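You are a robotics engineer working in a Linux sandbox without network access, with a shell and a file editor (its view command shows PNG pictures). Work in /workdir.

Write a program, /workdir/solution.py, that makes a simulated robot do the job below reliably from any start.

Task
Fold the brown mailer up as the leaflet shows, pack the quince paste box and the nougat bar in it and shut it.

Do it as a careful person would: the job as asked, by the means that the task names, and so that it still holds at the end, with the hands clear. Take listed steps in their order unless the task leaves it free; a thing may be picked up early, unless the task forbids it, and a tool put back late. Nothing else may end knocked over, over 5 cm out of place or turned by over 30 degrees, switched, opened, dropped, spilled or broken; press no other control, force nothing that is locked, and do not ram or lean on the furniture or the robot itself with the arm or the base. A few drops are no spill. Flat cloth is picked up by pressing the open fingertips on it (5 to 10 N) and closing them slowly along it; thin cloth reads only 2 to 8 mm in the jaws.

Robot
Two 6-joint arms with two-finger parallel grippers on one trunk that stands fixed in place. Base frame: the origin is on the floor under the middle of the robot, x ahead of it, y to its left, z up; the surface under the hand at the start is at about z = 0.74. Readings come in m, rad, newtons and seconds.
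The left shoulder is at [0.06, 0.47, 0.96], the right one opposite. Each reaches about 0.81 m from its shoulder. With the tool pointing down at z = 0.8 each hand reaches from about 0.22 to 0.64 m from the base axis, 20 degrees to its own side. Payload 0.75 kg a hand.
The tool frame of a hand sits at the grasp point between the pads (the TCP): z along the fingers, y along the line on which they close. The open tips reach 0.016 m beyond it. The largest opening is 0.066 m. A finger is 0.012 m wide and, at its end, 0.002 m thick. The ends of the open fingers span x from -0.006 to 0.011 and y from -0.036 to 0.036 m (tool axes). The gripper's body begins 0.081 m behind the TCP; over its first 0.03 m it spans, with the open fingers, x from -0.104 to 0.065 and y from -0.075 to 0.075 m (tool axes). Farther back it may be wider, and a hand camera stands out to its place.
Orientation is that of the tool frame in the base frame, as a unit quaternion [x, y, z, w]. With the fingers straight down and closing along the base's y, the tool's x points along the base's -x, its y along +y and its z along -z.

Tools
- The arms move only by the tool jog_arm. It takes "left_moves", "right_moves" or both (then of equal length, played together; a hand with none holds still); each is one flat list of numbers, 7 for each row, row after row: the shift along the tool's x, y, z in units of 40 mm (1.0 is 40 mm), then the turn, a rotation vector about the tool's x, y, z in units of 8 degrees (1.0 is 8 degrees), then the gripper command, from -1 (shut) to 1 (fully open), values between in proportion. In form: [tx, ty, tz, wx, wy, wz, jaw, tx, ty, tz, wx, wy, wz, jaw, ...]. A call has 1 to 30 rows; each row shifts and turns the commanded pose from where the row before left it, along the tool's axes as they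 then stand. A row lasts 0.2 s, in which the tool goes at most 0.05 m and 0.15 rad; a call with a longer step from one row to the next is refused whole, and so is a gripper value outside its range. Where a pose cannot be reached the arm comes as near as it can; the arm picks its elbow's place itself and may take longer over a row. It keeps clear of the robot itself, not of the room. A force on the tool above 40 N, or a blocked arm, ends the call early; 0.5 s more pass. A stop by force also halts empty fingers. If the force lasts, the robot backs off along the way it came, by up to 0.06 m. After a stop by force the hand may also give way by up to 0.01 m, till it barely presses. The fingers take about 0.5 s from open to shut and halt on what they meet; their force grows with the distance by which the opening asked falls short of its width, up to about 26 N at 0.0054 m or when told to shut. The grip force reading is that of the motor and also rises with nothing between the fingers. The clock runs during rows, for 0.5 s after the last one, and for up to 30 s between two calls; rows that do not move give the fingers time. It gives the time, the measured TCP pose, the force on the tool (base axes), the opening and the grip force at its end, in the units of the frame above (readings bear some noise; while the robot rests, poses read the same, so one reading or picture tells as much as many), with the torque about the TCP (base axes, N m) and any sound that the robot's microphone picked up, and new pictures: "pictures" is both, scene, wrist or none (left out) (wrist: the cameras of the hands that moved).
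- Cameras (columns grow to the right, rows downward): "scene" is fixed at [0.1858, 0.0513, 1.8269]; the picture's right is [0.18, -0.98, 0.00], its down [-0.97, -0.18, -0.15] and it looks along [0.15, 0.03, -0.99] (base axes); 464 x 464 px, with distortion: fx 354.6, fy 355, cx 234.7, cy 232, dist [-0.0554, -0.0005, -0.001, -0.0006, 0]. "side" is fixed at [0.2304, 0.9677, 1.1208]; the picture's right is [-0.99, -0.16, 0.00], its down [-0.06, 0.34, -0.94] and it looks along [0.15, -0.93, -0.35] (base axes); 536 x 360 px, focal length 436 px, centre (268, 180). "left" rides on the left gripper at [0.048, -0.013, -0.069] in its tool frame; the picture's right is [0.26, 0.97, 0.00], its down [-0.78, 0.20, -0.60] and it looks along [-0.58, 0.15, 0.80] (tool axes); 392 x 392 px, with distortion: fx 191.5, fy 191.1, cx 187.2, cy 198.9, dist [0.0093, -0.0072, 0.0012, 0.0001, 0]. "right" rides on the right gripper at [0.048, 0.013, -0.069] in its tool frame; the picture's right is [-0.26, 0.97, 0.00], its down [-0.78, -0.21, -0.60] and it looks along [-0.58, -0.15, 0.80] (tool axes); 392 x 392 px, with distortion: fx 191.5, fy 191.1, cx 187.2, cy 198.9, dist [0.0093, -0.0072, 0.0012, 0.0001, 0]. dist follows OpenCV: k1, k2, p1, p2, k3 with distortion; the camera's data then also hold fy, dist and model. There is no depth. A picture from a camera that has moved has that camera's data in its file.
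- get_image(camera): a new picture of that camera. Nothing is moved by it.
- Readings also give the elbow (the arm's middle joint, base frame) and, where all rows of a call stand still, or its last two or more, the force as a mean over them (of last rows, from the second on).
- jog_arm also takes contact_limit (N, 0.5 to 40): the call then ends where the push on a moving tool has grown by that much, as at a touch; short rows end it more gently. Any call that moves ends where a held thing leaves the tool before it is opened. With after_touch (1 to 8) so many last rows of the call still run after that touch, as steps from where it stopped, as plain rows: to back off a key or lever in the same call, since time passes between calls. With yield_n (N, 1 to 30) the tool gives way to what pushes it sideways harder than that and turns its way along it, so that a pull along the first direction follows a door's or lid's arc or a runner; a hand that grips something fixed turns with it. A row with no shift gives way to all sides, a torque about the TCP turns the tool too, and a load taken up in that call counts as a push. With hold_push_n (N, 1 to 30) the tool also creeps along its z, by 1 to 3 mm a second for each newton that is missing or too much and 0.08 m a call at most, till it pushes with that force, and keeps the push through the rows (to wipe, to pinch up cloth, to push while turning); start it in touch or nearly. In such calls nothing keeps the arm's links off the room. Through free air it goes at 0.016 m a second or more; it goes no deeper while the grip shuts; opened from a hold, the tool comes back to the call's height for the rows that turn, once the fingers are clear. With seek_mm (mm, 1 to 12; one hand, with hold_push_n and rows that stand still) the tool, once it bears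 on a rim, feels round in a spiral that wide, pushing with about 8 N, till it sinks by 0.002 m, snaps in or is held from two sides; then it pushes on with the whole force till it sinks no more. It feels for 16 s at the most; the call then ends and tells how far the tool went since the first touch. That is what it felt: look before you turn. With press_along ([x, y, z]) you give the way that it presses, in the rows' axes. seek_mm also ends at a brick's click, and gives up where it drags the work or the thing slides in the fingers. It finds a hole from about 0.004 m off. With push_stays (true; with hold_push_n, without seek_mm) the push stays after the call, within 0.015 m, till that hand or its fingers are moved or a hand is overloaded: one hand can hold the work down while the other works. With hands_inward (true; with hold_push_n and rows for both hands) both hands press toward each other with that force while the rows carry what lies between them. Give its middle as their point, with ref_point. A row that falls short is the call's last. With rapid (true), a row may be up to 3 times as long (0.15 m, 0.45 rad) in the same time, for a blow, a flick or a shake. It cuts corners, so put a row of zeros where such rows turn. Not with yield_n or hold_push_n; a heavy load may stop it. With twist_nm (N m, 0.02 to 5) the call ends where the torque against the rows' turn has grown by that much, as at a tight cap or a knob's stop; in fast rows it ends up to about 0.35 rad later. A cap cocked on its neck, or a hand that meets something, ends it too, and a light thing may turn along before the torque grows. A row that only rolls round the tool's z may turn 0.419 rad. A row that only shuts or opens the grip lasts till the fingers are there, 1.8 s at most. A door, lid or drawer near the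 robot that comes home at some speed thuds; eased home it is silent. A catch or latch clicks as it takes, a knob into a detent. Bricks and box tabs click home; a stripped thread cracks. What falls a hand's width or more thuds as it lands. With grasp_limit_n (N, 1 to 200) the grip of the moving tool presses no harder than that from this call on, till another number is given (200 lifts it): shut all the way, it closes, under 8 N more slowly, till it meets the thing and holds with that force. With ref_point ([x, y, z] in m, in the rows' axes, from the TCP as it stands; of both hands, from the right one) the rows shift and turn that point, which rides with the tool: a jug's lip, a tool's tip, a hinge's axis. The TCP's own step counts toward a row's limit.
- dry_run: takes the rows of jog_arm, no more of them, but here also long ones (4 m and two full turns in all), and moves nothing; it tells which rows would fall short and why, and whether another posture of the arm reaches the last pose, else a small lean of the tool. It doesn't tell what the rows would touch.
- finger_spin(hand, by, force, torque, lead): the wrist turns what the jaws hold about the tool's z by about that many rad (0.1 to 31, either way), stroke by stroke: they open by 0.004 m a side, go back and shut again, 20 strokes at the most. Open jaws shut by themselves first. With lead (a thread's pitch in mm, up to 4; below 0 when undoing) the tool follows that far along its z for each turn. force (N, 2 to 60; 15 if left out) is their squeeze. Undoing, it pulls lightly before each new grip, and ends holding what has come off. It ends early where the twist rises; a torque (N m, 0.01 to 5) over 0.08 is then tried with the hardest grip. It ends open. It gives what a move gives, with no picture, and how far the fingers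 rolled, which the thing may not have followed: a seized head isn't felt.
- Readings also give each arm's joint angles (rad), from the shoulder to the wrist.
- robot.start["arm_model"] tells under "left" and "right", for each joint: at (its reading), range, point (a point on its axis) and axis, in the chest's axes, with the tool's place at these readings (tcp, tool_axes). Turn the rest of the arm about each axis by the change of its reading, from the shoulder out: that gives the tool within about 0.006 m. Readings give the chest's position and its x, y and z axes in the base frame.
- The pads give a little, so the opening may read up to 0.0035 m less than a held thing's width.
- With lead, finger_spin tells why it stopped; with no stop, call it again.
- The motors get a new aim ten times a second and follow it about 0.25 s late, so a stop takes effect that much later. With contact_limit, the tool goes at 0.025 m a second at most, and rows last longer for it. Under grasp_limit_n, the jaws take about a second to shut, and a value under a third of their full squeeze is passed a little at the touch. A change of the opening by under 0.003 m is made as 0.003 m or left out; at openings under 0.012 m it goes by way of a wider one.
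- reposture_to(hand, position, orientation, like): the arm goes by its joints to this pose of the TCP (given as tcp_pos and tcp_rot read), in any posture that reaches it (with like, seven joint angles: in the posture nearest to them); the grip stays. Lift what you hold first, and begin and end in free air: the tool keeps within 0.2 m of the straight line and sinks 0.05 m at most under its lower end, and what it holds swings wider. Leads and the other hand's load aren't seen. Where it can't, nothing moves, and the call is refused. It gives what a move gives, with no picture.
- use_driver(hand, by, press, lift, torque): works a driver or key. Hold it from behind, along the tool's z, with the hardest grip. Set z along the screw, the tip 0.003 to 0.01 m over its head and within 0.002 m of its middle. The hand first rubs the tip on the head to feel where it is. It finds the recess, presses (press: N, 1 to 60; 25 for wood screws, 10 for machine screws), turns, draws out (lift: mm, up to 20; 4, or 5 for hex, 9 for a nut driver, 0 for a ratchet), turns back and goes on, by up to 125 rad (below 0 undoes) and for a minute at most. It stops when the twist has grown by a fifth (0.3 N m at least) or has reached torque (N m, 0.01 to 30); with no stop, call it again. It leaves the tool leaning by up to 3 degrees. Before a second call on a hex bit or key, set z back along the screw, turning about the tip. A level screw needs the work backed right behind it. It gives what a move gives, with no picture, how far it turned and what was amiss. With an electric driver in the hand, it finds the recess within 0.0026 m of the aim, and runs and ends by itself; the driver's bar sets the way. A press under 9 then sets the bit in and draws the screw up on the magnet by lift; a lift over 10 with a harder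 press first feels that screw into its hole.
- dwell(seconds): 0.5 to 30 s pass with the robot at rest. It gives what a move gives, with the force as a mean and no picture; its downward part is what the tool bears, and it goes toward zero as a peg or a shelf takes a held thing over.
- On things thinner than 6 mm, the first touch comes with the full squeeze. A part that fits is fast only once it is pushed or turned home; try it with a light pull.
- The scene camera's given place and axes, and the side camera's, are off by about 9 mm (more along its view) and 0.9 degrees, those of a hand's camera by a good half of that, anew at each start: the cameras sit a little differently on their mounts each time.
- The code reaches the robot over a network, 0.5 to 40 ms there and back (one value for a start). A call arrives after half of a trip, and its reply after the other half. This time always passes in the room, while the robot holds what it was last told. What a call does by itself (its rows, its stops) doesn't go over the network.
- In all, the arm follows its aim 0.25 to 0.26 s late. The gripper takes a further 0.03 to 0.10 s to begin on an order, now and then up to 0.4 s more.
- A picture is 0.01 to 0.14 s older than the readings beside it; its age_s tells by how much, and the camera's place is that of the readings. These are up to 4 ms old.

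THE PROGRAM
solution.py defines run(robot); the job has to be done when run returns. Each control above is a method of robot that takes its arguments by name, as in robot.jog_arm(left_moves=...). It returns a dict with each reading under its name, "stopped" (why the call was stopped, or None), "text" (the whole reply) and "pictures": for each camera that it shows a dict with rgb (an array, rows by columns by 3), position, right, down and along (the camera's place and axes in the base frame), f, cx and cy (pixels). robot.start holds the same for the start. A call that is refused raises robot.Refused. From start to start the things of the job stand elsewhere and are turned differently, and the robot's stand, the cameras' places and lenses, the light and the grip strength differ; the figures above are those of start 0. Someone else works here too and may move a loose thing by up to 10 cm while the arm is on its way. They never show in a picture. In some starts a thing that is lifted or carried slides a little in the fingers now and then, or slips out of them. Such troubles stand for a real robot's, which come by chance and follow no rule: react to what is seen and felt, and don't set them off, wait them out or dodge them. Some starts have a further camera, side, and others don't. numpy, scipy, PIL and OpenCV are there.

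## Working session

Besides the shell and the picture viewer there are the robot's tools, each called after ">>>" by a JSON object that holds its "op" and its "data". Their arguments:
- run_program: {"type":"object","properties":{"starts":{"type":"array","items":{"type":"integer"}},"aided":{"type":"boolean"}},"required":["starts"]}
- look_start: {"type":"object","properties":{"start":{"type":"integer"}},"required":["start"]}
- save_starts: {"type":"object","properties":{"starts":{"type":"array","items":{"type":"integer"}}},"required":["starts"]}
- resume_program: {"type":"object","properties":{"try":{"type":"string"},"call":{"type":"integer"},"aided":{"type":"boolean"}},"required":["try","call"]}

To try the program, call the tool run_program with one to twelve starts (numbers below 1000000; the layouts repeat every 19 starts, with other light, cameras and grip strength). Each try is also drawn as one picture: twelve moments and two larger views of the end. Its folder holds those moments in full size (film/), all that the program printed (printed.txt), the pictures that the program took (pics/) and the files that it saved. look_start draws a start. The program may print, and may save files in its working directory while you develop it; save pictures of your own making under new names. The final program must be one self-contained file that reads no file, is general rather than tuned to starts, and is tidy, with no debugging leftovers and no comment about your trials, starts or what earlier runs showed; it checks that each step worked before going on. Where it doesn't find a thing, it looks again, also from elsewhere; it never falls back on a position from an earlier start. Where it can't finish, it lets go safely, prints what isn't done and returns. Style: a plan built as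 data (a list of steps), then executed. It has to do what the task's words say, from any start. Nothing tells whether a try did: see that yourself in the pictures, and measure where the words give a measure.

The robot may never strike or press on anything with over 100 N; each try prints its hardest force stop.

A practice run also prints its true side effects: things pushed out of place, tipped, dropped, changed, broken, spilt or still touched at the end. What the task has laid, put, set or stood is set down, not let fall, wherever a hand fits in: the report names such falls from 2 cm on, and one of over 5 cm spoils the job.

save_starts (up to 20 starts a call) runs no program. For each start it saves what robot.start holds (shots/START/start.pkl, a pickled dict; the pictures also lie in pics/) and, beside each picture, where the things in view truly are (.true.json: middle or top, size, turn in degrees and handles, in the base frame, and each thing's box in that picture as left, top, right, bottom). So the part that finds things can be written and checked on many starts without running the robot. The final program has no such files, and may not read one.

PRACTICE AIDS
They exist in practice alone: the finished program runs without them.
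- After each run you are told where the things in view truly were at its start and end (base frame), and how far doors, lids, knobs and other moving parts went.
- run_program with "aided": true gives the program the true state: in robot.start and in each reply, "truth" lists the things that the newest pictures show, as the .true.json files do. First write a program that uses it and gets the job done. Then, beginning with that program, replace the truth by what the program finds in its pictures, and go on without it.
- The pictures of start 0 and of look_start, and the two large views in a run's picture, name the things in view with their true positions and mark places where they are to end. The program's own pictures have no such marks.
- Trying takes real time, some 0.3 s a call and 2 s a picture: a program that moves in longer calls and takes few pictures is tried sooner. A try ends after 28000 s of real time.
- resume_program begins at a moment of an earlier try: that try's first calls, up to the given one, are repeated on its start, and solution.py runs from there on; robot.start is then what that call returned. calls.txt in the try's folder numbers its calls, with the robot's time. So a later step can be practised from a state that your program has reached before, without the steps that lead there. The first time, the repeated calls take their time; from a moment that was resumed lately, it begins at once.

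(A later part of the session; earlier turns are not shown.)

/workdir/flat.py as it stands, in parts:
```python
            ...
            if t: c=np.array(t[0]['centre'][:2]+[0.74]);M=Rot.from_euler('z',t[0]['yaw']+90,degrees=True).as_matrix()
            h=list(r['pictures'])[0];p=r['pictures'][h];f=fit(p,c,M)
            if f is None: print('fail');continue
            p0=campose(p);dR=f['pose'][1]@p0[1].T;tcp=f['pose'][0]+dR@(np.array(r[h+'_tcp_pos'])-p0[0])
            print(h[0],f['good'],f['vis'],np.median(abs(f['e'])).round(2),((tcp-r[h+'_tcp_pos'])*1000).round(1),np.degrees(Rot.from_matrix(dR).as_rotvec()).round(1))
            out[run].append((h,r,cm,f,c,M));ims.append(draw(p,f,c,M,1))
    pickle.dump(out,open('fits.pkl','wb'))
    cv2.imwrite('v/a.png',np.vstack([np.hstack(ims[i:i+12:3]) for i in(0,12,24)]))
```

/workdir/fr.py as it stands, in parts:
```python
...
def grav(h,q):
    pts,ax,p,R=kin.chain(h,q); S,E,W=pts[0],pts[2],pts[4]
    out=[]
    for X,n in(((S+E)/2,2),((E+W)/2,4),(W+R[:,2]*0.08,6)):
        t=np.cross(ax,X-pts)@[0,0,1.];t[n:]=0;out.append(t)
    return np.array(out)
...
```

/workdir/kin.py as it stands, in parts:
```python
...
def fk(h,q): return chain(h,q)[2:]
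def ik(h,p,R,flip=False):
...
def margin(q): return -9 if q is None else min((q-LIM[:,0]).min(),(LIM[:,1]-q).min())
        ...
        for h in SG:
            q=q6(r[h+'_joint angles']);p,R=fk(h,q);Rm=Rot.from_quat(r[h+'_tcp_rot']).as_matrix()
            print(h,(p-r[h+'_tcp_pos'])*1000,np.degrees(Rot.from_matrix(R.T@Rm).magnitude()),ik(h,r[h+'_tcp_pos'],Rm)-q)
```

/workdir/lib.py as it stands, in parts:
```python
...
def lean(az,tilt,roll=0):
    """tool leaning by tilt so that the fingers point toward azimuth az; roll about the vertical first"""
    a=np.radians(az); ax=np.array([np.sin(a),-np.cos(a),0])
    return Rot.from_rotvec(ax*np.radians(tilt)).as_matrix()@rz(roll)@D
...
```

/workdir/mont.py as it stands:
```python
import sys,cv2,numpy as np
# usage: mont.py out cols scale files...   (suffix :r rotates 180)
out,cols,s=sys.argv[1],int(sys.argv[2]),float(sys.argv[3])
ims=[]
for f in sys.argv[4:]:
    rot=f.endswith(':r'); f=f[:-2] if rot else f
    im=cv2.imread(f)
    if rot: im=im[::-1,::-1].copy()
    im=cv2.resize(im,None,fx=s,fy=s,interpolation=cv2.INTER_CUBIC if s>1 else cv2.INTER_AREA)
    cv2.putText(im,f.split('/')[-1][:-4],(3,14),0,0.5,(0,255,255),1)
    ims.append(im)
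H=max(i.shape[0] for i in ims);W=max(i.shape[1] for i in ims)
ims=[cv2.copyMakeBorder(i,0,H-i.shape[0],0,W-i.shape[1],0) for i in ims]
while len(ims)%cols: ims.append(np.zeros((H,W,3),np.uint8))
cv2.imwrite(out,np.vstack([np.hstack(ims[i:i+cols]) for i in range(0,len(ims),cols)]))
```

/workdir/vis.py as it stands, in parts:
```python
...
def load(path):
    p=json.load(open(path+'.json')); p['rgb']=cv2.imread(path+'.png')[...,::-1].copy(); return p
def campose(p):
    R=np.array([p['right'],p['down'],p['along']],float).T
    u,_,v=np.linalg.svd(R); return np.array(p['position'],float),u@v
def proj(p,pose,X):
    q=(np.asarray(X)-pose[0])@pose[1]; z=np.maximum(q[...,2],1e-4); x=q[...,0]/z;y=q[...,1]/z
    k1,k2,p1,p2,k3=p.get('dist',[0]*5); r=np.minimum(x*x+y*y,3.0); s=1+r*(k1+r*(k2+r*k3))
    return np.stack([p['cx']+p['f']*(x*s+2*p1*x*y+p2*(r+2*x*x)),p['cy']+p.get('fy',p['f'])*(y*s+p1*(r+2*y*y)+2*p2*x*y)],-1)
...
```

```bash
cd /workdir; cat > errm.py <<'E'
from flat import *
import kin,fr
np.set_printoptions(precision=2,suppress=True,linewidth=200)
out=pickle.load(open('fits.pkl','rb'))
def prep(it):
    h,r,cm,f,c,M=it;p=r['pictures'][h];R=Rot.from_quat(r[h+'_tcp_rot']).as_matrix();t=np.array(r[h+'_tcp_pos'])
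    q=kin.ik(h,t,R);cp=campose(p);k=abs(f['e'])<0.8
    return dict(h=h,p=p,q=q,e=kin.ik(h,*cm[h])-q,g=fr.grav(h,q),cam=(R.T@(cp[0]-t),R.T@cp[1]),W=(f['X']@M.T+c)[k],uv=f['q'][k],n=f['n'][k],f=f)
def model(d,x):
    g=d['g'].sum(0)
    dq=x[6:12]+x[12:18]*g/np.array([1,1,.4,.05,.05,1])+x[18:24]*np.tanh(d['g'][2]/0.01)+x[24:30]*np.tanh(d['e']/0.002)
    t,R=kin.fk(d['h'],d['q']+dq)
    return t+R@(d['cam'][0]+x[:3]),R@Rot.from_rotvec(x[3:6]).as_matrix()@d['cam'][1]
for run in out:
  for h in kin.SG:
    Ds=[prep(it) for it in out[run] if it[0]==h]
    for name,on in(('off',[0,1]),('off+grav',[0,1,2]),('+gsign',[0,1,2,3]),('+dir',[0,1,2,4]),('all',[0,1,2,3,4])):
        sig=np.r_[[.004]*3,[.01]*3,[.02]*6,[.01]*18]*np.repeat([1,1]+[1 if i in on else 1e-4 for i in(2,3,4)],6)
        def res(z):
            x=z*sig;return np.concatenate([((proj(d['p'],model(d,x),d['W'])-d['uv'])*d['n']).sum(1)/np.sqrt(len(d['W'])/10) for d in Ds]+[z*0.5])
        x=least_squares(res,np.zeros(30)).x*sig
        E=[]
        for d in Ds:
            a=model(d,x);b=d['f']['pose'];t=kin.fk(h,d['q'])[0];dR=b[1]@a[1].T
            E.append(np.r_[(b[0]+dR@(t-a[0])-t)*1000,np.degrees(Rot.from_matrix(dR).as_rotvec())])
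        print(run,h,name,'rms',np.sqrt(np.mean(np.square(E),0)))
    print('  cam',x[:3]*1000,np.degrees(x[3:6]));print('  ',*np.degrees(x[6:]).reshape(4,6))
E
time python3 errm.py
```

```text
005_start7 left off rms [0.85 0.61 0.72 0.19 0.2  0.14]
005_start7 left off+grav rms [0.83 0.61 0.62 0.2  0.19 0.15]
005_start7 left +gsign rms [0.83 0.61 0.61 0.2  0.19 0.15]
005_start7 left +dir rms [0.72 0.62 0.65 0.25 0.22 0.12]
005_start7 left all rms [0.72 0.62 0.65 0.25 0.23 0.12]
  cam [ 2.68 -0.47 -3.15] [-0.31  0.07  0.01]
   [ 0.61  0.94 -1.54 -1.07  0.33  0.46] [-0.    0.37 -1.04  0.09  0.08  0.  ] [ 0.   -0.23  0.39  0.09  0.01  0.  ] [-0.05  0.15 -0.01 -0.13 -0.03 -0.05]
005_start7 right off rms [0.76 1.13 1.02 0.19 0.14 0.11]
005_start7 right off+grav rms [0.69 1.09 0.94 0.17 0.15 0.1 ]
005_start7 right +gsign rms [0.68 1.1  0.93 0.17 0.16 0.1 ]
005_start7 right +dir rms [0.66 1.02 0.91 0.17 0.16 0.1 ]
005_start7 right all rms [0.65 1.03 0.9  0.18 0.16 0.11]
  cam [-2.02 -0.28  0.6 ] [-0.16 -0.43 -0.04]
   [-0.33  0.83 -0.79  0.27  1.18 -0.08] [-0.    0.31 -0.19  0.21 -0.01  0.  ] [ 0.   -0.21  0.2   0.19  0.04 -0.  ] [-0.11 -0.16 -0.06  0.02 -0.03 -0.02]
005_start9 left off rms [1.99 3.72 4.52 1.7  0.99 0.42]
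005_start9 left off+grav rms [1.6  3.8  4.13 1.67 0.94 0.35]
005_start9 left +gsign rms [1.74 3.76 4.01 1.6  0.9  0.34]
005_start9 left +dir rms [1.58 3.77 4.05 1.65 0.92 0.36]
005_start9 left all rms [1.59 3.82 3.8  1.61 0.89 0.37]
  cam [-6.15  0.03 -0.95] [0.74 0.21 1.28]
   [-0.92  2.19 -2.47 -0.27  4.42 -3.59] [-0.    1.31 -0.84 -0.12 -1.83 -0.  ] [-0.   -0.55  0.62  0.43  0.76  0.  ] [-0.08  0.2   0.05  0.    0.09  0.07]
005_start9 right off rms [3.47 6.92 1.9  2.99 1.24 0.99]
005_start9 right off+grav rms [3.23 6.44 2.53 2.66 1.05 1.04]
005_start9 right +gsign rms [2.78 5.74 2.51 2.43 1.03 1.04]
005_start9 right +dir rms [2.86 6.18 2.54 2.47 1.07 1.08]
005_start9 right all rms [2.69 5.75 3.03 2.4  1.01 1.01]
  cam [-2.78  3.34  0.85] [ 0.76 -0.89 -1.17]
   [-0.42 -0.57 -0.63  0.82  0.38 -5.5 ] [ 0.   -1.92  0.21  1.45 -8.49  0.  ] [ 0.    0.14  0.16 -0.24  3.61 -0.  ] [ 0.02 -0.01 -0.28  0.06 -0.54 -1.93]
real	0m14.906s
user	0m26.550s
sys	0m0.236s
```

```bash
cd /workdir; cat > errm2.py <<'E'
exec(open('errm.py').read().split('for run in out:')[0])
S=np.load('S.npy')
run='005_start9'
for h in kin.SG:
    its=[it for it in out[run] if it[0]==h]
    for rep in range(2):
      Ds=[prep(it) for it in its]
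      for name,on in(('off',[0,1]),('all',[0,1,2,3,4]),('+dir',[0,1,2,4]),('off+grav',[0,1,2])):
        sig=np.r_[[.004]*3,[.01]*3,[.02]*6,[.01]*18]*np.repeat([1,1]+[1 if i in on else 1e-4 for i in(2,3,4)],6)
        def res(z):
            x=z*sig;return np.concatenate([np.arcsinh(((proj(d['p'],model(d,x),d['W'])-d['uv'])*d['n']).sum(1))/np.sqrt(len(d['W'])/10) for d in Ds]+[z*0.5])
        x=least_squares(res,np.zeros(30)).x*sig
        E=[]
        for d in Ds:
            a=model(d,x);b=d['f']['pose'];t=kin.fk(h,d['q'])[0];dR=b[1]@a[1].T
            E.append(np.r_[(b[0]+dR@(t-a[0])-t)*1000,np.degrees(Rot.from_matrix(dR).as_rotvec())])
        if rep: print(run,h,name,'rms',np.sqrt(np.mean(np.square(E),0)))
      if rep==0:
        print([ (d['f']['good'],d['f']['vis'],np.abs(e[:3]).max().round(1)) for d,e in zip(Ds,E) if np.abs(e[:3]).max()>3])
        for it,d in zip(its,Ds):
            pose=model(d,x)
            for _ in range(3): g=fit(d['p'],it[4],it[5],S,pose);pose=g['pose']
            it[3].update(g)
    print('  cam',x[:3]*1000,np.degrees(x[3:6]));print('  ',*np.degrees(x[6:]).reshape(4,6))
E
time python3 errm2.py
```

```text
[(np.int64(119), np.int64(121), np.float64(3.3)), (np.int64(216), np.int64(244), np.float64(4.0)), (np.int64(80), np.int64(84), np.float64(4.6)), (np.int64(78), np.int64(85), np.float64(3.7)), (np.int64(133), np.int64(161), np.float64(4.1)), (np.int64(41), np.int64(95), np.float64(20.1)), (np.int64(170), np.int64(176), np.float64(3.1)), (np.int64(247), np.int64(269), np.float64(3.2)), (np.int64(199), np.int64(229), np.float64(3.8)), (np.int64(144), np.int64(155), np.float64(4.1)), (np.int64(160), np.int64(222), np.float64(3.3))]
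005_start9 left off rms [1.58 2.67 1.72 0.63 0.37 0.28]
005_start9 left all rms [1.15 2.22 0.9  0.31 0.32 0.19]
005_start9 left +dir rms [1.19 2.19 0.9  0.31 0.33 0.19]
005_start9 left off+grav rms [1.36 2.48 1.17 0.36 0.4  0.19]
  cam [-4.9   0.78 -4.88] [1.14 0.01 1.08]
   [-0.97  3.1  -2.25 -0.37  4.51 -3.94] [ 0.    1.31  0.26  1.1   0.1  -0.  ] [-0. -0. -0. -0.  0. -0.] [-0. -0.  0. -0. -0. -0.]
[(np.int64(33), np.int64(153), np.float64(24.2)), (np.int64(109), np.int64(348), np.float64(21.9))]
005_start9 right off rms [0.93 0.91 0.75 0.22 0.24 0.22]
005_start9 right all rms [0.81 0.87 0.68 0.22 0.21 0.25]
005_start9 right +dir rms [0.8  0.88 0.67 0.22 0.22 0.25]
005_start9 right off+grav rms [0.92 0.88 0.68 0.23 0.24 0.24]
  cam [-7.69  0.85  3.64] [-0.22  0.23 -1.  ]
   [-0.46  0.78 -0.91  0.86  0.84 -3.49] [ 0.    0.3  -0.51  0.49  0.15 -0.  ] [ 0. -0.  0. -0. -0. -0.] [-0.  0.  0. -0. -0.  0.]
real	0m27.908s
user	0m48.956s
sys	0m0.463s
```

```bash
cd /workdir; sed -i 's/^    print(.  cam.*$/    if h=="left":\n        for d,e in zip(Ds,E): print(d["f"]["good"],d["f"]["vis"],e,"q",d["q"],"e",np.degrees(d["e"]))\n    break/' errm2.py; python3 errm2.py | tail -22
```

```text
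212 217 [ 1.41  1.79 -0.13 -0.07  0.14  0.14] q [ 0.96  0.41  1.78 -0.03  1.21  0.79] e [ 0.27 -0.07 -0.92  0.09  0.24  0.25]
180 190 [ 1.06 -0.49 -2.5   0.3   0.22 -0.15] q [0.87 0.35 1.74 0.16 1.02 1.22] e [ 0.12 -1.95 -1.07 -0.16  0.22  0.6 ]
253 271 [ 1.12  0.07 -1.23  0.49 -0.15 -0.49] q [0.9  0.86 0.89 0.27 1.77 0.69] e [ 0.1  -0.74 -0.94  0.16  0.45 -0.03]
119 121 [-0.45 -3.07 -1.89  0.13  0.25  0.01] q [ 0.78  0.52  1.49 -0.05  1.14  0.84] e [-0.08 -2.69 -0.56 -0.32  0.23  0.35]
288 292 [ 0.75  0.59 -0.55  0.08 -0.25  0.01] q [0.82 0.39 1.76 0.3  1.21 0.21] e [-0.01 -2.26 -0.58  0.09  0.28 -0.16]
112 125 [ 1.53 -0.26 -1.81  0.04  0.74  0.09] q [ 0.93  0.48  1.58 -0.18  1.1   1.73] e [ 0.06 -0.77 -0.87 -0.01  0.4  -0.04]
219 244 [ 0.34 -3.8  -0.61  1.07 -0.01 -0.33] q [0.68 0.73 1.2  0.52 1.26 0.73] e [-0.11 -0.39 -1.02  0.2   0.44  0.14]
80 84 [ 0.33 -4.37 -0.36  0.1   0.31 -0.01] q [0.63 0.52 1.61 0.06 1.03 1.35] e [-0.15 -1.6   0.15 -0.32 -0.25  0.52]
78 85 [-0.19 -3.39  0.16  0.01  0.13  0.12] q [0.69 0.49 1.69 0.   0.96 0.81] e [ 0.14  0.01 -0.05  0.01 -0.32 -0.41]
136 161 [ 1.92 -3.9  -0.3   0.69  0.62 -0.14] q [0.7  0.75 1.23 0.4  1.03 1.13] e [ 0.16 -0.4  -0.98  0.21  0.11  0.02]
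214 216 [ 1.18  0.95 -1.55  0.17  0.09  0.02] q [0.93 0.42 1.68 0.07 1.35 0.85] e [ 0.21 -2.52 -0.55 -0.14  0.1  -0.15]
97 105 [1.42 0.08 1.15 0.17 0.46 0.03] q [ 0.92  0.72  1.41 -0.08  1.55  1.09] e [-0.09  0.02 -0.51 -0.26 -0.04  0.26]
170 176 [ 3.11  1.85 -0.62  0.25  0.8   0.17] q [ 1.    0.52  1.62 -0.    1.04  1.68] e [ 0.15 -0.28  0.19 -0.02 -0.16 -0.04]
248 269 [ 2.73  3.33 -1.1  -0.05  0.32  0.13] q [ 1.12  0.54  1.55 -0.09  1.12  0.5 ] e [ 0.29 -0.18  0.05 -0.11 -0.05 -0.34]
199 229 [-0.48 -3.76  2.4   0.25 -0.25 -0.07] q [ 0.59  0.62  1.48  0.39  1.21 -0.31] e [ 0.07 -0.09 -0.85  0.41  0.16  0.2 ]
119 134 [ 1.88 -0.48  0.76  0.32  0.56 -0.1 ] q [0.89 0.76 1.29 0.03 1.47 1.51] e [ 0.29 -0.06 -0.25 -0.18  0.31  0.11]
246 272 [ 1.3   2.32 -1.22 -0.15  0.    0.04] q [ 1.    0.56  1.49  0.12  1.23 -0.15] e [ 0.05 -2.75 -0.39  0.35  0.32 -0.47]
198 224 [ 0.13 -0.02 -0.28 -0.28  0.17  0.19] q [ 0.88  0.47  1.7  -0.07  1.04  0.17] e [-0.04 -1.36  0.27 -0.49 -0.29  0.41]
230 254 [ 0.21  0.64 -0.59 -0.09 -0.08  0.06] q [ 0.91  0.52  1.55  0.14  1.09 -0.17] e [ 0.17 -0.11 -1.03 -0.02  0.3  -0.23]
144 155 [ 0.82 -3.83  0.04  0.32  0.34 -0.48] q [0.67 0.87 0.89 0.22 1.82 1.24] e [ 0.02 -0.82 -1.23 -0.    0.69  0.27]
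185 232 [ 1.21  1.41 -0.34 -0.53  0.83 -0.2 ] q [ 1.04  0.85  1.12 -0.24  1.37 -0.56] e [ 0.13 -0.42 -0.02 -0.29 -0.03 -0.22]
161 222 [-1.03 -3.09 -0.95 -0.03 -0.21  0.06] q [ 0.71  0.62  1.33  0.24  1.18 -0.57] e [ 0.02 -2.7  -1.22  0.17  0.71  0.16]
```

```bash
cd /workdir; cat > errm3.py <<'E'
exec(open('errm.py').read().split('for run in out:')[0])
S=np.load('S.npy')
def model(d,x):
    g=d['g'].sum(0)
    dq=x[6:12]+x[12:18]*g/np.array([1,1,.4,.05,.05,1])+x[18:24]*(d['q']-[.9,.6,1.5,0,1.2,.6])+x[24:30]*np.tanh(d['e']/0.002)
    t,R=kin.fk(d['h'],d['q']+dq)
    B=Rot.from_rotvec(x[33:36]).as_matrix();S0=np.array([.06,.47*kin.SG[d['h']],.8]);t=S0+B@(t-S0)+x[30:33];R=B@R
    return t+R@(d['cam'][0]+x[:3]),R@Rot.from_rotvec(x[3:6]).as_matrix()@d['cam'][1]
for run in out:
  for h in kin.SG:
    its=[it for it in out[run] if it[0]==h and it[3]['good']>0.7*it[3]['vis']]
    Ds=[prep(it) for it in its]
    for d in Ds:
        a=d['f']['pose'];J=d['f']['J'][:-6];Hh=J.T@J/len(J)*20;d['L']=np.linalg.cholesky(Hh+1e-6*np.eye(6)).T
    for name,on in(('off',[]),('grav',[2]),('gain',[2,3]),('dir',[2,4]),('base',[2,5]),('all',[2,3,4,5])):
        sig=np.r_[[.004]*3,[.01]*3,[.03]*6,[.01]*18,[.004]*3,[.01]*3]*np.repeat([1,1]+[1 if i in on else 1e-4 for i in(2,3,4,5)],6)
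        def res(z):
            x=z*sig;o=[z*0.5]
            for d in Ds:
                a=model(d,x);b=d['f']['pose'];o.append(d['L']@np.r_[a[0]-b[0],Rot.from_matrix(a[1]@b[1].T).as_rotvec()])
            return np.concatenate(o)
        r=least_squares(res,np.zeros(36));x=r.x*sig
        E=[]
        for d in Ds:
            a=model(d,x);b=d['f']['pose'];t=kin.fk(h,d['q'])[0];dR=b[1]@a[1].T
            E.append(np.r_[(b[0]+dR@(t-a[0])-t)*1000,np.degrees(Rot.from_matrix(dR).as_rotvec())])
        print(run,h,len(Ds),name,round(r.cost,1),'rms',np.sqrt(np.mean(np.square(E),0)))
    print('  cam',x[:3]*1000,np.degrees(x[3:6]),'base',x[30:33]*1000,np.degrees(x[33:]));print('  ',*np.degrees(x[6:30]).reshape(4,6))
E
time python3 errm3.py
```

```text
005_start7 left 21 off 75.6 rms [0.85 0.6  0.73 0.2  0.19 0.13]
005_start7 left 21 grav 68.4 rms [0.82 0.62 0.65 0.23 0.19 0.14]
005_start7 left 21 gain 35.8 rms [0.61 0.64 0.54 0.26 0.22 0.11]
005_start7 left 21 dir 47.2 rms [0.68 0.56 0.68 0.25 0.2  0.11]
005_start7 left 21 base 15.6 rms [0.49 0.43 0.5  0.21 0.18 0.06]
005_start7 left 21 all 8.5 rms [0.32 0.25 0.37 0.13 0.12 0.06]
  cam [ 2.47 -0.33 -4.92] [-0.2   0.05 -0.03] base [-1.71 -3.83 -3.43] [ 0.37  0.05 -0.02]
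   [ 0.15 -0.08 -0.02 -1.1   0.34  0.13] [-0.    0.05  0.32 -0.14  0.16  0.  ] [-0.43 -0.46 -0.62  0.27 -0.22  0.02] [-0.01  0.   -0.    0.   -0.01  0.  ]
005_start7 right 22 off 195.0 rms [0.81 1.09 1.   0.2  0.14 0.11]
005_start7 right 22 grav 153.8 rms [0.71 1.07 0.93 0.18 0.15 0.1 ]
005_start7 right 22 gain 53.5 rms [0.65 0.55 0.92 0.26 0.22 0.19]
005_start7 right 22 dir 107.7 rms [0.66 1.02 0.91 0.18 0.15 0.11]
005_start7 right 22 base 19.4 rms [0.4  0.5  0.51 0.17 0.17 0.06]
005_start7 right 22 all 13.2 rms [0.28 0.42 0.42 0.14 0.13 0.08]
  cam [-2.36 -0.93  1.49] [-0.26 -0.34  0.03] base [ 4.68  1.85 -1.15] [ 0.13 -0.84 -0.02]
   [-0.2   0.8   0.11  0.69  0.85 -0.21] [-0.    0.22 -0.01 -0.24  0.4  -0.  ] [-0.34 -0.48 -0.64  0.27 -0.65 -0.03] [ 0.01 -0.24 -0.    0.03  0.02 -0.01]
005_start9 left 21 off 540.0 rms [1.92 2.43 1.33 0.54 0.42 0.24]
005_start9 left 21 grav 420.6 rms [1.48 2.38 1.1  0.32 0.4  0.15]
005_start9 left 21 gain 137.6 rms [0.68 1.58 0.77 0.31 0.28 0.34]
005_start9 left 21 dir 324.6 rms [1.23 2.17 0.9  0.34 0.36 0.18]
005_start9 left 21 base 29.7 rms [0.59 0.51 0.67 0.2  0.24 0.09]
005_start9 left 21 all 16.4 rms [0.42 0.44 0.49 0.12 0.15 0.09]
  cam [-4.42 -1.17 -1.54] [ 0.75 -0.34  0.49] base [15.13 -4.03 -2.63] [-0.19 -0.41  0.04]
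   [-0.34  0.06  0.66  0.58  4.02 -4.31] [-0.    0.03  0.29 -0.47  0.17  0.  ] [-0.4  -0.81 -0.71  0.47 -0.22  0.03] [ 0.   -0.08 -0.05 -0.01 -0.1   0.03]
005_start9 right 19 off 114.0 rms [0.95 1.08 0.85 0.29 0.25 0.25]
005_start9 right 19 grav 97.1 rms [0.84 1.04 0.85 0.28 0.22 0.25]
005_start9 right 19 gain 37.8 rms [0.62 0.68 0.82 0.28 0.21 0.28]
005_start9 right 19 dir 84.5 rms [0.85 1.   0.83 0.27 0.22 0.28]
005_start9 right 19 base 26.8 rms [0.62 0.88 0.62 0.25 0.25 0.21]
005_start9 right 19 all 21.1 rms [0.55 0.76 0.56 0.24 0.22 0.23]
  cam [-7.98  1.05  3.1 ] [-0.22  0.2  -0.49] base [2.82 0.56 1.74] [ 0.25 -0.74 -0.04]
   [-0.33  1.43 -0.03  1.22  0.73 -4.04] [ 0.   -0.09  0.5  -0.    0.23 -0.  ] [-0.49 -0.69 -0.5   0.21 -0.51  0.  ] [ 0.01  0.02  0.01 -0.01  0.    0.02]
real	0m21.066s
user	0m21.107s
sys	0m0.116s
```

```bash
cd /workdir
cat > mkcal.py <<'E'
exec(open('errm3.py').read().split('for run in out:\n  for h')[0])
cal={}
for run in out:
  for h in kin.SG:
    Ds=[prep(it) for it in out[run] if it[0]==h and it[3]['good']>0.7*it[3]['vis']]
    for d in Ds:
        J=d['f']['J'][:-6];d['L']=np.linalg.cholesky(J.T@J/len(J)*20+1e-6*np.eye(6)).T
    sig=np.r_[[.004]*3,[.01]*3,[.03]*6,[.01]*18,[.006]*3,[.01]*3]*np.repeat([1,1,1e-4,1e-4,1e-4,1],6)
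    def res(z):
        x=z*sig;o=[z*0.5]
        for d in Ds:
            a=model(d,x);b=d['f']['pose'];o.append(d['L']@np.r_[a[0]-b[0],Rot.from_matrix(a[1]@b[1].T).as_rotvec()])
        return np.concatenate(o)
    x=least_squares(res,np.zeros(36)).x*sig
    cal[h]=np.r_[x[:12],x[30:]];print(run,h,cal[h][:3]*1000,np.degrees(cal[h][3:12]),cal[h][12:15]*1000,np.degrees(cal[h][15:]),Ds[0]['cam'])
  pickle.dump(cal,open(f'cal{run[-1]}.pkl','wb'))
E
python3 mkcal.py
cat > ctl.py <<'E'
import numpy as np, pickle, kin
from scipy.spatial.transform import Rotation as Rot
from lib import rx,ry,rz,lean,D
TIP=np.array([0.0035,0,0.016])
UP=np.radians([0.15,-0.2,0.1,0.2,0.35,0.25]);DN=np.radians([-0.12,-2.4,-0.9,-0.2,-0.25,-0.25])
class Arm:
    def __init__(s,h,r,x):
        s.h=h;s.x=x;s.read(r);s.qc=s.q.copy();s.qd=s.q.copy();s.dir=np.zeros(6);s.jaw=1. if s.width>0.06 else -1.;s.goal=s.true()
        s.cmd=kin.fk(h,s.q)
    def read(s,r):
        s.q=kin.ik(s.h,r[s.h+'_tcp_pos'],Rot.from_quat(r[s.h+'_tcp_rot']).as_matrix(),r[s.h+'_joint angles'][5]<0)
        if s.q is None: s.q=kin.q6(r[s.h+'_joint angles'])
        s.width=r[s.h+'_grip_width'];s.F=np.array(r[s.h+'_contact_force'])
    def base(s): return np.array([.06,.47*kin.SG[s.h],.8]),Rot.from_rotvec(s.x[15:18]).as_matrix()
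    def true(s,q=None):
        t,R=kin.fk(s.h,(s.q if q is None else q)+s.x[6:12]);S,B=s.base();R=B@R
        return S+B@(t-S)+s.x[12:15]+R@TIP,R
    def solve(s,p,R):
        S,B=s.base();q=kin.ik(s.h,S+B.T@(p-R@TIP-s.x[12:15]-S),B.T@R)
        if q is None or kin.margin(q-s.x[6:12])<0.01: raise ValueError(f'{s.h} cannot reach {p} {q}')
        return q-s.x[6:12]
    def rows(s,wps,v,w,ff=1):
        out=[];p0,R0=s.goal
        for wp in wps:
            p1,R1=wp[:2];jaw=wp[2] if len(wp)>2 and wp[2] is not None else s.jaw
            dr=Rot.from_matrix(R0.T@R1).as_rotvec()
            n=int(max(1,np.ceil(np.linalg.norm(p1-p0)/v-1e-6),np.ceil(np.linalg.norm(dr)/w-1e-6)))
            for i in range(1,n+1):
                q=s.solve(p0+(p1-p0)*i/n,R0@Rot.from_rotvec(dr*i/n).as_matrix())
                s.dir=np.clip(s.dir+(q-s.qd)/np.radians(0.1),-1,1);s.qd=q
                out+=s.step(q+ff*((UP+DN)/2+s.dir*(UP-DN)/2),jaw)
            p0,R0=p1,R1;s.jaw=jaw
        s.goal=(p0,R0);return out
    def step(s,qc,jaw):
        p,R=kin.fk(s.h,qc);p0,R0=s.cmd;dr=Rot.from_matrix(R0.T@R).as_rotvec();out=[]
        n=int(max(1,np.ceil(np.linalg.norm(p-p0)/0.049),np.ceil(np.linalg.norm(dr)/0.148)))
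        for i in range(n):
            out.append([float(x) for x in [*(R0.T@(p-p0)/n/0.04),*(dr/n/np.radians(8)),jaw]]);R0=R0@Rot.from_rotvec(dr/n).as_matrix()
        s.cmd=(p,R);s.qc=qc;return out
class Ctl:
    def __init__(s,robot,cal,c,M):
        s.robot=robot;s.r=robot.start;s.c,s.M=np.array(c),M;s.log=[]
        s.arm={h:Arm(h,s.r,cal[h]) for h in kin.SG};s.out=open('out.txt','w')
    def W(s,wp): return (s.c+s.M@np.array(wp[0],float)/1000,s.M@wp[1],*wp[2:])
    def at(s,h): p,R=s.arm[h].true();return (p-s.c)@s.M*1000,s.M.T@R
    def goal(s,h): p,R=s.arm[h].goal;return (p-s.c)@s.M*1000,s.M.T@R
    def sync(s,h,p=None,R=None):
        a=s.arm[h];a.goal=s.W((p,R)) if p is not None else a.true();q=a.solve(*a.goal);a.qd=q;a.qc=q;a.cmd=kin.fk(h,q)
        s.r=s.robot.reposture_to(hand=h,position=[float(x) for x in a.cmd[0]],orientation=[float(x) for x in Rot.from_matrix(a.cmd[1]).as_quat()],like=[float(x) for x in [*q[:2],0,*q[2:]]])
        s.note('sync',[h])
    def move(s,left=None,right=None,v=30,w=0.13,pic='none',tag='',ff=1,**kw):
        rows={h:s.arm[h].rows([s.W(x) for x in wps],v/1000,w,ff) for h,wps in(('left',left),('right',right)) if wps}
        n=max(map(len,rows.values()))
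        for h in rows: rows[h]+=[[0.]*6+[s.arm[h].jaw]]*(n-len(rows[h]))
        for i in range(0,n,30):
            s.r=s.robot.jog_arm(**{h+'_moves':sum(rows[h][i:i+30],[]) for h in rows},pictures=pic if i+30>=n else 'none',**kw)
            bad=s.r['stopped'] or 'out of reach' in s.r['text']
            if bad: break
        s.note(tag,list(rows))
        if bad:
            for h in rows: a=s.arm[h];a.goal=a.true();a.qd=a.qc=a.q.copy();a.cmd=kin.fk(h,a.q)
        return s.r
    def look(s,cam='scene',tag=''):
        r=s.robot.get_image(camera=cam);s.log.append((tag or cam,r,None));s.say(' ',tag,s.angles(r));return r
    def say(s,*a): print(*a,file=s.out,flush=True)
    def note(s,tag,hands):
        for a in s.arm.values(): a.read(s.r)
        s.log.append((tag,s.r,{h:dict(a.__dict__) for h,a in s.arm.items()}))
        t=f"{s.r['clock']:.0f} {tag}"
        for h in hands:
            p=s.at(h)[0];t+=f" {h[0].upper()}{np.round(p,0).astype(int).tolist()} e{np.round(p-s.goal(h)[0],1).tolist()} F{np.round(s.arm[h].F).astype(int).tolist()}"
        if s.r['stopped']: t+=' STOP '+str(s.r['stopped'])[:100]
        ex=[l for l in s.r['text'].split('\n') if 'sound' in l or 'short' in l or 'hear' in l]
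        s.say(t,*ex,'|',s.angles(s.r))
    def angles(s,r):
        o=[];m=''
        for t in r.get('truth',[]):
            n=t['name']
            if n=='brown mailer':
                d=np.round((np.array(t['centre'])-s.c)*1000-[0,0,1]).astype(int);m=f"M{d.tolist()} y{t['yaw']+90:.0f} t{t['tilt']}"
                if abs(d).max()==0 and t['yaw']==-90 and t['tilt']==0: m='M0'
            elif 'now' in t and abs(t['now'])>0.5: o.append(''.join(w[0] for w in n.split()[2:]).upper()+f"={t['now']:.0f}")
        return m+' '+' '.join(sorted(o))
    def save(s): pickle.dump(s.log,open('log.pkl','wb'))
E
cat > solution.py <<'E'
import sys; sys.path.insert(0,'/workdir')
from ctl import *
def run(robot):
    g=Ctl(robot,pickle.load(open('/workdir/cal7.pkl','rb')),[0.348,0.02,0.74],np.eye(3))
    try: go(g)
    finally: g.save()
def go(g):
    H=lean(90,25,0);A=lean(-90,38,0)
    g.sync('right',[0,-150,150],H);g.sync('left',[85,200,120],A)
    g.move(right=[([0,0,40],H,-1),([0,0,15],H)],left=[([85,150,40],A,-1),([85,150,15],A)],tag='over')
    for z in(8,4,0,-3,-6): g.move(right=[([0,0,z],H)],left=[([85,150,max(z,-3)],A)],tag='down',v=5)
    g.look()
    for y in (143,140,137,134): g.move(left=[([85,y,-3],A)],v=4,tag='in')
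    def arc(a,r,y0=90): return [85,y0+r*np.cos(np.radians(a)),1.5+r*np.sin(np.radians(a))]
    for a in(5,10,20,30,45): g.move(left=[(arc(a,45),A)],v=4,tag=f'lift{a}')
    g.look('side')
    last=45
    for top in(45,70,90,110,130):
        g.move(left=[(arc(a,38),A) for a in np.arange(max(last-40,10),top+1,5)],v=6,tag=f'push{top}');g.look('side')
        g.move(left=[(arc(a,38),A) for a in np.arange(top,max(top-60,10),-10)],v=10,tag=f'back');last=top
        g.r=g.robot.dwell(seconds=2);g.note('dwell',[])
    g.look('side')
E
```

```text
005_start7 left [ 2.74 -0.21 -4.26] [-0.17 -0.02 -0.09  0.19  1.63 -1.09 -1.07  0.7   0.07] [-0.73 -4.85 -1.53] [-0.41 -0.83 -0.02] (array([ 0.05, -0.01, -0.07]), array([[ 0.25, -0.78, -0.58],
       [ 0.97,  0.2 ,  0.15],
       [-0.  , -0.6 ,  0.8 ]]))
005_start7 right [-2.3  -0.87  1.78] [-0.24 -0.35  0.06 -0.18  2.02 -0.25  0.67  1.03 -0.23] [5.49 2.95 0.6 ] [ 0.76 -1.41 -0.02] (array([ 0.05,  0.01, -0.07]), array([[-0.26, -0.78, -0.58],
       [ 0.97, -0.21, -0.15],
       [-0.  , -0.6 ,  0.8 ]]))
005_start9 left [-4.14 -1.37 -1.36] [ 0.7  -0.37  0.46 -0.36  1.53 -0.28  0.54  4.27 -4.33] [15.24 -4.73 -1.46] [-0.9  -0.94  0.04] (array([ 0.05, -0.01, -0.07]), array([[ 0.26, -0.78, -0.58],
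       [ 0.97,  0.21,  0.15],
       [-0.  , -0.6 ,  0.8 ]]))
005_start9 right [-8.11  1.14  4.1 ] [-0.2   0.24 -0.52 -0.33  1.86 -0.25  1.18  0.83 -4.02] [4.42 2.75 0.95] [ 0.85 -1.16 -0.04] (array([ 0.05,  0.01, -0.07]), array([[-0.26, -0.78, -0.58],
       [ 0.97, -0.21, -0.15],
       [-0.  , -0.6 ,  0.8 ]]))
```

>>> {"op": "run_program", "data": {"starts": [7], "aided": true}}

```text
start 7: the program ran to its end; ended at 56 s after 40 calls; force stops 0; side effects: gift box is still touched; picture: runs/006_start7/film.png
truly, at the start (base frame, m): brown mailer middle [0.348, 0.02, 0.741], turned -90.0 degrees; quince paste box middle [0.379, -0.353, 0.749], turned -91.0 degrees; brown mailer inside top [0.352, 0.02, 0.743], turned -90.0 degrees; nougat bar middle [0.384, 0.422, 0.749], turned 41.0 degrees; brown mailer left inner wall middle [0.348, 0.214, 0.741], turned to 0.0 degrees (shut 90.0, open 0.0); brown mailer left wall top middle [0.348, 0.18, 0.741], turned to 0.0 degrees (shut 90.0, open 0.0); brown mailer left back ear middle [0.435, 0.135, 0.741], turned to 0.0 degrees (shut 90.0, open 0.0); brown mailer left outer wall middle [0.348, 0.145, 0.741], turned to -0.0 degrees (shut 90.0, open 0.0); brown mailer left lid wing middle [0.523, 0.125, 0.741], turned to 0.0 degrees (shut 90.0, open 0.0); brown mailer left front ear middle [0.261, 0.135, 0.741], turned to -0.0 degrees (shut 90.0, open 0.0); brown mailer back wall middle [0.436, 0.02, 0.741], turned to -0.0 degrees (shut 90.0, open 0.0); brown mailer right front ear middle [0.261, -0.095, 0.741], turned to -0.0 degrees (shut 90.0, open 0.0); brown mailer right outer wall middle [0.348, -0.105, 0.741], turned to -0.0 degrees (shut 90.0, open 0.0); brown mailer lid middle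 [0.522, 0.02, 0.741], turned to -0.0 degrees (shut 90.0, open 0.0); brown mailer right wall top middle [0.348, -0.14, 0.741], turned to 0.0 degrees (shut 90.0, open 0.0); brown mailer front wall middle [0.26, 0.02, 0.741], turned to 0.0 degrees (shut 90.0, open 0.0)
truly, at the end (base frame, m): brown mailer middle [0.35, 0.023, 0.741], turned -91.0 degrees; quince paste box middle [0.379, -0.353, 0.749], turned -91.0 degrees; brown mailer inside top [0.354, 0.023, 0.743], turned -91.0 degrees; nougat bar middle [0.384, 0.422, 0.749], turned 41.0 degrees; brown mailer left back ear middle [0.44, 0.136, 0.741], turned to 0.0 degrees (shut 90.0, open 0.0); brown mailer back wall middle [0.439, 0.021, 0.741], turned to 0.0 degrees (shut 90.0, open 0.0); brown mailer front wall middle [0.263, 0.025, 0.742], turned to 0.0 degrees (shut 90.0, open 0.0); brown mailer left outer wall middle [0.353, 0.148, 0.741], turned to 0.0 degrees (shut 90.0, open 0.0); brown mailer left lid wing middle [0.528, 0.124, 0.741], turned to 0.0 degrees (shut 90.0, open 0.0); brown mailer left wall top middle [0.354, 0.183, 0.741], turned to -0.0 degrees (shut 90.0, open 0.0); brown mailer right outer wall middle [0.347, -0.102, 0.741], turned to 0.0 degrees (shut 90.0, open 0.0); brown mailer left inner wall middle [0.355, 0.217, 0.741], turned to -0.0 degrees (shut 90.0, open 0.0); brown mailer right back ear middle [0.434, -0.094, 0.742], turned to 0.0 degrees (shut 90.0, open 0.0); brown mailer right front ear middle [0.261, -0.09, 0.742], turned to 0.0 degrees (shut 90.0, open 0.0); brown mailer lid middle [0.525, 0.018, 0.741], turned to -0.0 degrees (shut 90.0, open 0.0); brown mailer left front ear middle [0.267, 0.14, 0.742], turned to 0.0 degrees (shut 90.0, open 0.0)
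truly, parts that move: brown mailer left inner wall turns from 90 (shut) to 0 (open) degrees: 0 at the start, 0 to 0 on the way, -0 at the end; brown mailer left wall top turns from 90 (shut) to 0 (open) degrees: 0 at the start, 0 to 0 on the way, -0 at the end; brown mailer left back ear turns from 90 (shut) to 0 (open) degrees: 0 at the start, 0 to 0 on the way, 0 at the end; brown mailer left outer wall turns from 90 (shut) to 0 (open) degrees: -0 at the start, -0 to -0 on the way, 0 at the end; brown mailer left lid wing turns from 90 (shut) to 0 (open) degrees: 0 at the start, 0 to 0 on the way, 0 at the end; brown mailer left front ear turns from 90 (shut) to 0 (open) degrees: -0 at the start, -0 to -0 on the way, 0 at the end; brown mailer back wall turns from 90 (shut) to 0 (open) degrees: -0 at the start, -0 to -0 on the way, 0 at the end; brown mailer right front ear turns from 90 (shut) to 0 (open) degrees: -0 at the start, -0 to -0 on the way, 0 at the end
```

```bash
cd /workdir; cat $(ls -d runs/* | tail -1)/out.txt
```

```text
2 sync R[-3, -151, 133] e[-3.0, -1.5, -16.9] F[4, 4, -1] | M0 
4 sync L[84, 200, 119] e[-1.2, -0.2, -1.2] F[2, 0, 2] | M0 
6 over L[86, 150, 15] e[1.5, -0.1, 0.1] F[-3, 2, 2] R[-1, -1, 15] e[-0.9, -0.6, -0.2] F[-4, -6, 2] | M0 
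7 down L[86, 150, 8] e[1.1, -0.4, 0.4] F[-5, 3, 2] R[0, 0, 8] e[-0.4, 0.4, 0.1] F[-4, -6, 2] | M0 
7 down L[87, 149, 4] e[1.6, -0.6, 0.2] F[-5, 2, 2] R[0, 1, 4] e[0.0, 0.7, -0.1] F[-3, -6, 1] | M0 
8 down L[87, 149, 1] e[1.7, -0.8, 1.0] F[-3, 2, 2] R[0, 1, 1] e[0.3, 1.5, 0.6] F[-2, -4, 3] | M0 
9 down L[87, 149, -1] e[1.8, -0.8, 2.0] F[-8, 5, 8] R[1, 2, 0] e[0.6, 2.0, 2.8] F[-4, -7, 6] | M0 
10 down L[87, 149, -1] e[2.3, -1.2, 2.0] F[-6, 3, 5] R[1, 3, 0] e[1.2, 2.9, 5.8] F[-5, -7, 7] | M[0, 1, 0] y0 t0 
   M[0, 1, 0] y0 t0 
11 in L[89, 146, -1] e[3.7, 2.9, 1.8] F[-7, 10, 10] | M[1, 2, 0] y0 t0 
11 in L[90, 143, -1] e[4.6, 2.5, 1.6] F[-4, 4, 4] | M[1, 2, 0] y0 t0 
12 in L[91, 141, -1] e[6.2, 4.0, 1.9] F[-5, 6, 6] | M[1, 2, 0] y0 t0 
13 in L[92, 139, -1] e[6.5, 5.4, 2.0] F[-4, 9, 8] | M[1, 1, 0] y-1 t0 
14 lift5 L[86, 135, 5] e[0.6, 0.3, -0.7] F[5, -2, -4] | M[2, 1, 0] y-1 t0 
15 lift10 L[85, 134, 8] e[0.2, -0.0, -1.0] F[5, -2, -4] | M[2, 1, 0] y-1 t0 
16 lift20 L[83, 132, 16] e[-1.8, -0.2, -1.1] F[1, 0, -4] | M[2, 1, 0] y-1 t0 
17 lift30 L[84, 128, 24] e[-0.6, -0.7, 0.1] F[-2, 0, -2] | M[2, 1, 0] y-1 t0 
18 lift45 L[85, 121, 33] e[0.3, -0.6, -0.1] F[0, 1, -3] | M[2, 2, 0] y-1 t0 
   M[2, 2, 0] y-1 t0 
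21 push45 L[85, 117, 29] e[0.0, 0.2, 0.4] F[-2, 0, -3] | M[2, 2, 0] y-1 t0 
   M[2, 2, 0] y-1 t0 
22 back L[85, 126, 12] e[0.3, -0.3, 0.7] F[3, 0, 1] | M[2, 2, 0] y-1 t0 
25 dwell | M[2, 2, 0] y-1 t0 
28 push70 L[84, 103, 36] e[-1.0, 0.1, -0.9] F[-1, 1, -4] | M[2, 2, 0] y-1 t0 
   M[2, 2, 0] y-1 t0 
30 back L[85, 125, 15] e[-0.3, -0.2, 0.5] F[1, -1, 2] | M[2, 2, 0] y-1 t0 
32 dwell | M[2, 2, 0] y-1 t0 
36 push90 L[86, 90, 39] e[1.2, 0.1, -0.2] F[-4, 3, 2] | M[2, 2, 0] y-1 t0 
   M[2, 2, 0] y-1 t0 
38 back L[85, 119, 26] e[0.2, 0.4, -0.4] F[1, -1, 2] | M[2, 2, 0] y-1 t0 
40 dwell | M[2, 3, 0] y-1 t0 
43 push110 L[85, 77, 37] e[0.5, 0.3, -0.2] F[-5, 4, 2] | M[2, 3, 0] y-1 t0 
   M[2, 3, 0] y-1 t0 
45 back L[84, 108, 34] e[-0.5, -1.0, 0.1] F[4, -3, -4] | M[2, 3, 0] y-1 t0 
48 dwell | M[2, 3, 0] y-1 t0 
51 push130 L[85, 65, 30] e[0.5, -0.1, -0.2] F[-5, 3, 3] | M[2, 3, 0] y-1 t0 
   M[2, 3, 0] y-1 t0 
53 back L[84, 96, 37] e[-1.0, -0.7, -1.4] F[5, -3, -3] | M[2, 3, 0] y-1 t0 
56 dwell | M[2, 3, 0] y-1 t0 
   M[2, 3, 0] y-1 t0 
```

```bash
cd /workdir; R=runs/006_start7; ls $R/pics | grep png | tr '\n' ' '; f=$(ls $R/pics/*side.png | sed -n 2p); g=$(ls $R/pics/*scene.png | sed -n 2p); python3 mont.py v/a.png 2 1.5 $f $g
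```

```text
000_left.png 000_right.png 000_scene.png 000_side.png 010_scene.png 021_side.png 024_side.png 029_side.png 034_side.png 039_side.png 044_side.png 047_side.png 
```

View /workdir/v/a.png

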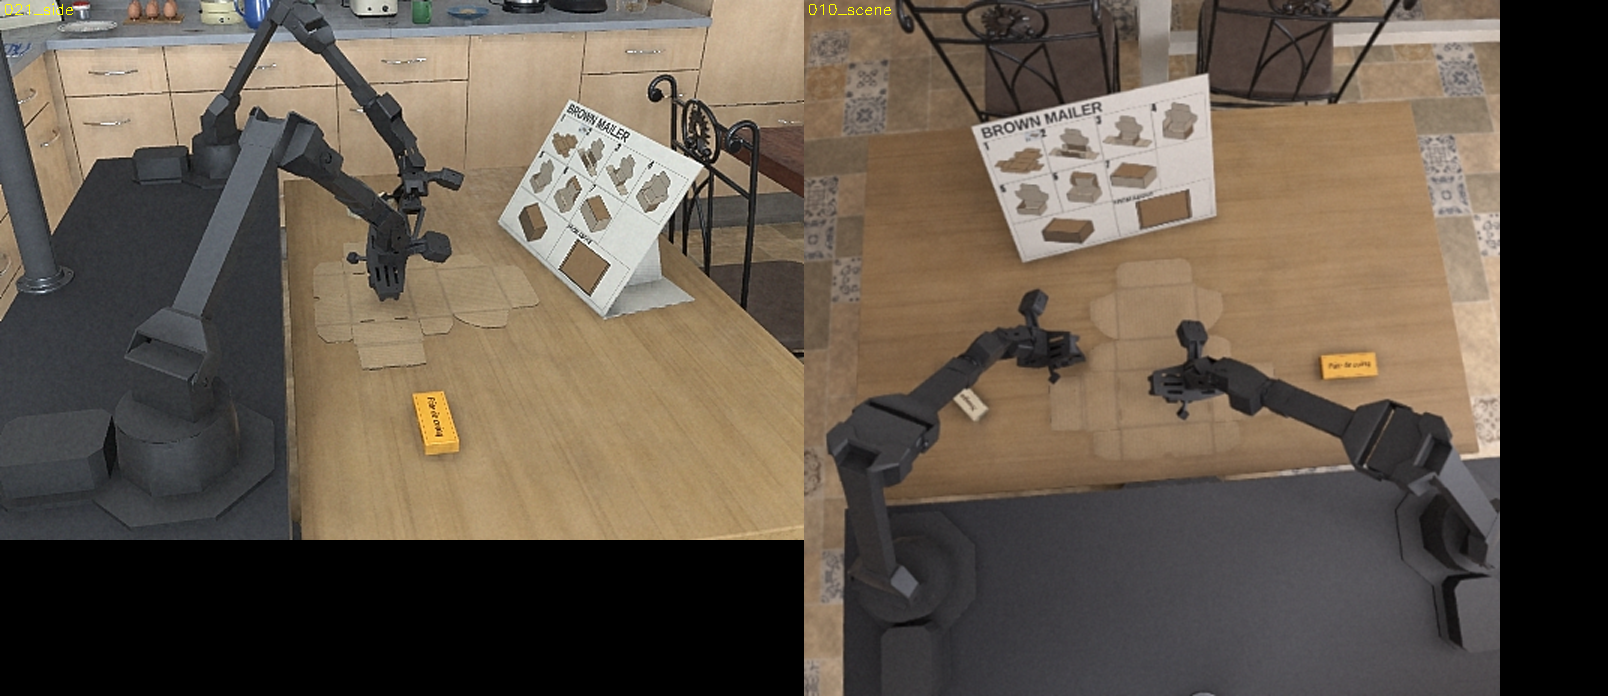

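```bash
cd /workdir; cat > solution.py <<'E'
import sys; sys.path.insert(0,'/workdir')
from ctl import *
def run(robot):
    g=Ctl(robot,pickle.load(open('/workdir/cal7.pkl','rb')),[0.348,0.02,0.74],np.eye(3))
    try: go(g)
    finally: g.save()
def fin(p,R,side,jaw=1): return (np.array(p,float)-R[:,1]*side*16.5*(jaw+1),R,jaw)
def go(g):
    H=lean(90,20,0);A=lean(-90,20,0)
    g.sync('right',[0,-150,150],H);g.sync('left',[85,200,120],A)
    f=lambda p:fin(p,A,1)
    g.move(right=[([0,-40,40],H,-1),([0,-40,15],H)],left=[f([85,150,40]),f([85,150,15])],tag='over')
    for z in(4,-2,-8): g.move(right=[([0,-40,z],H)],left=[f([85,150,max(z,-2.5)])],tag='down',v=5)
    for y in (143,140,137,134,131): g.move(left=[f([85,y,-2.5])],v=4,tag='in',pic='wrist' if y in(143,131) else 'none')
    def arc(a,r,y0=90): return [85,y0+r*np.cos(np.radians(a)),1.5+r*np.sin(np.radians(a))]
    for a in(3,10,20,30,45): g.move(left=[f(arc(a,42))],v=4,tag=f'lift{a}',pic='wrist' if a in(10,45) else 'none')
    last=45
    for top in(45,70,90,110,130):
        g.move(left=[f(arc(a,38)) for a in np.arange(max(last-40,10),top+1,5)],v=6,tag=f'push{top}')
        g.move(left=[f(arc(a,38)) for a in np.arange(top,max(top-60,10),-10)],v=10,tag=f'back');last=top
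        g.r=g.robot.dwell(seconds=2);g.note('dwell',[])
E
```

```text
(no output)
```

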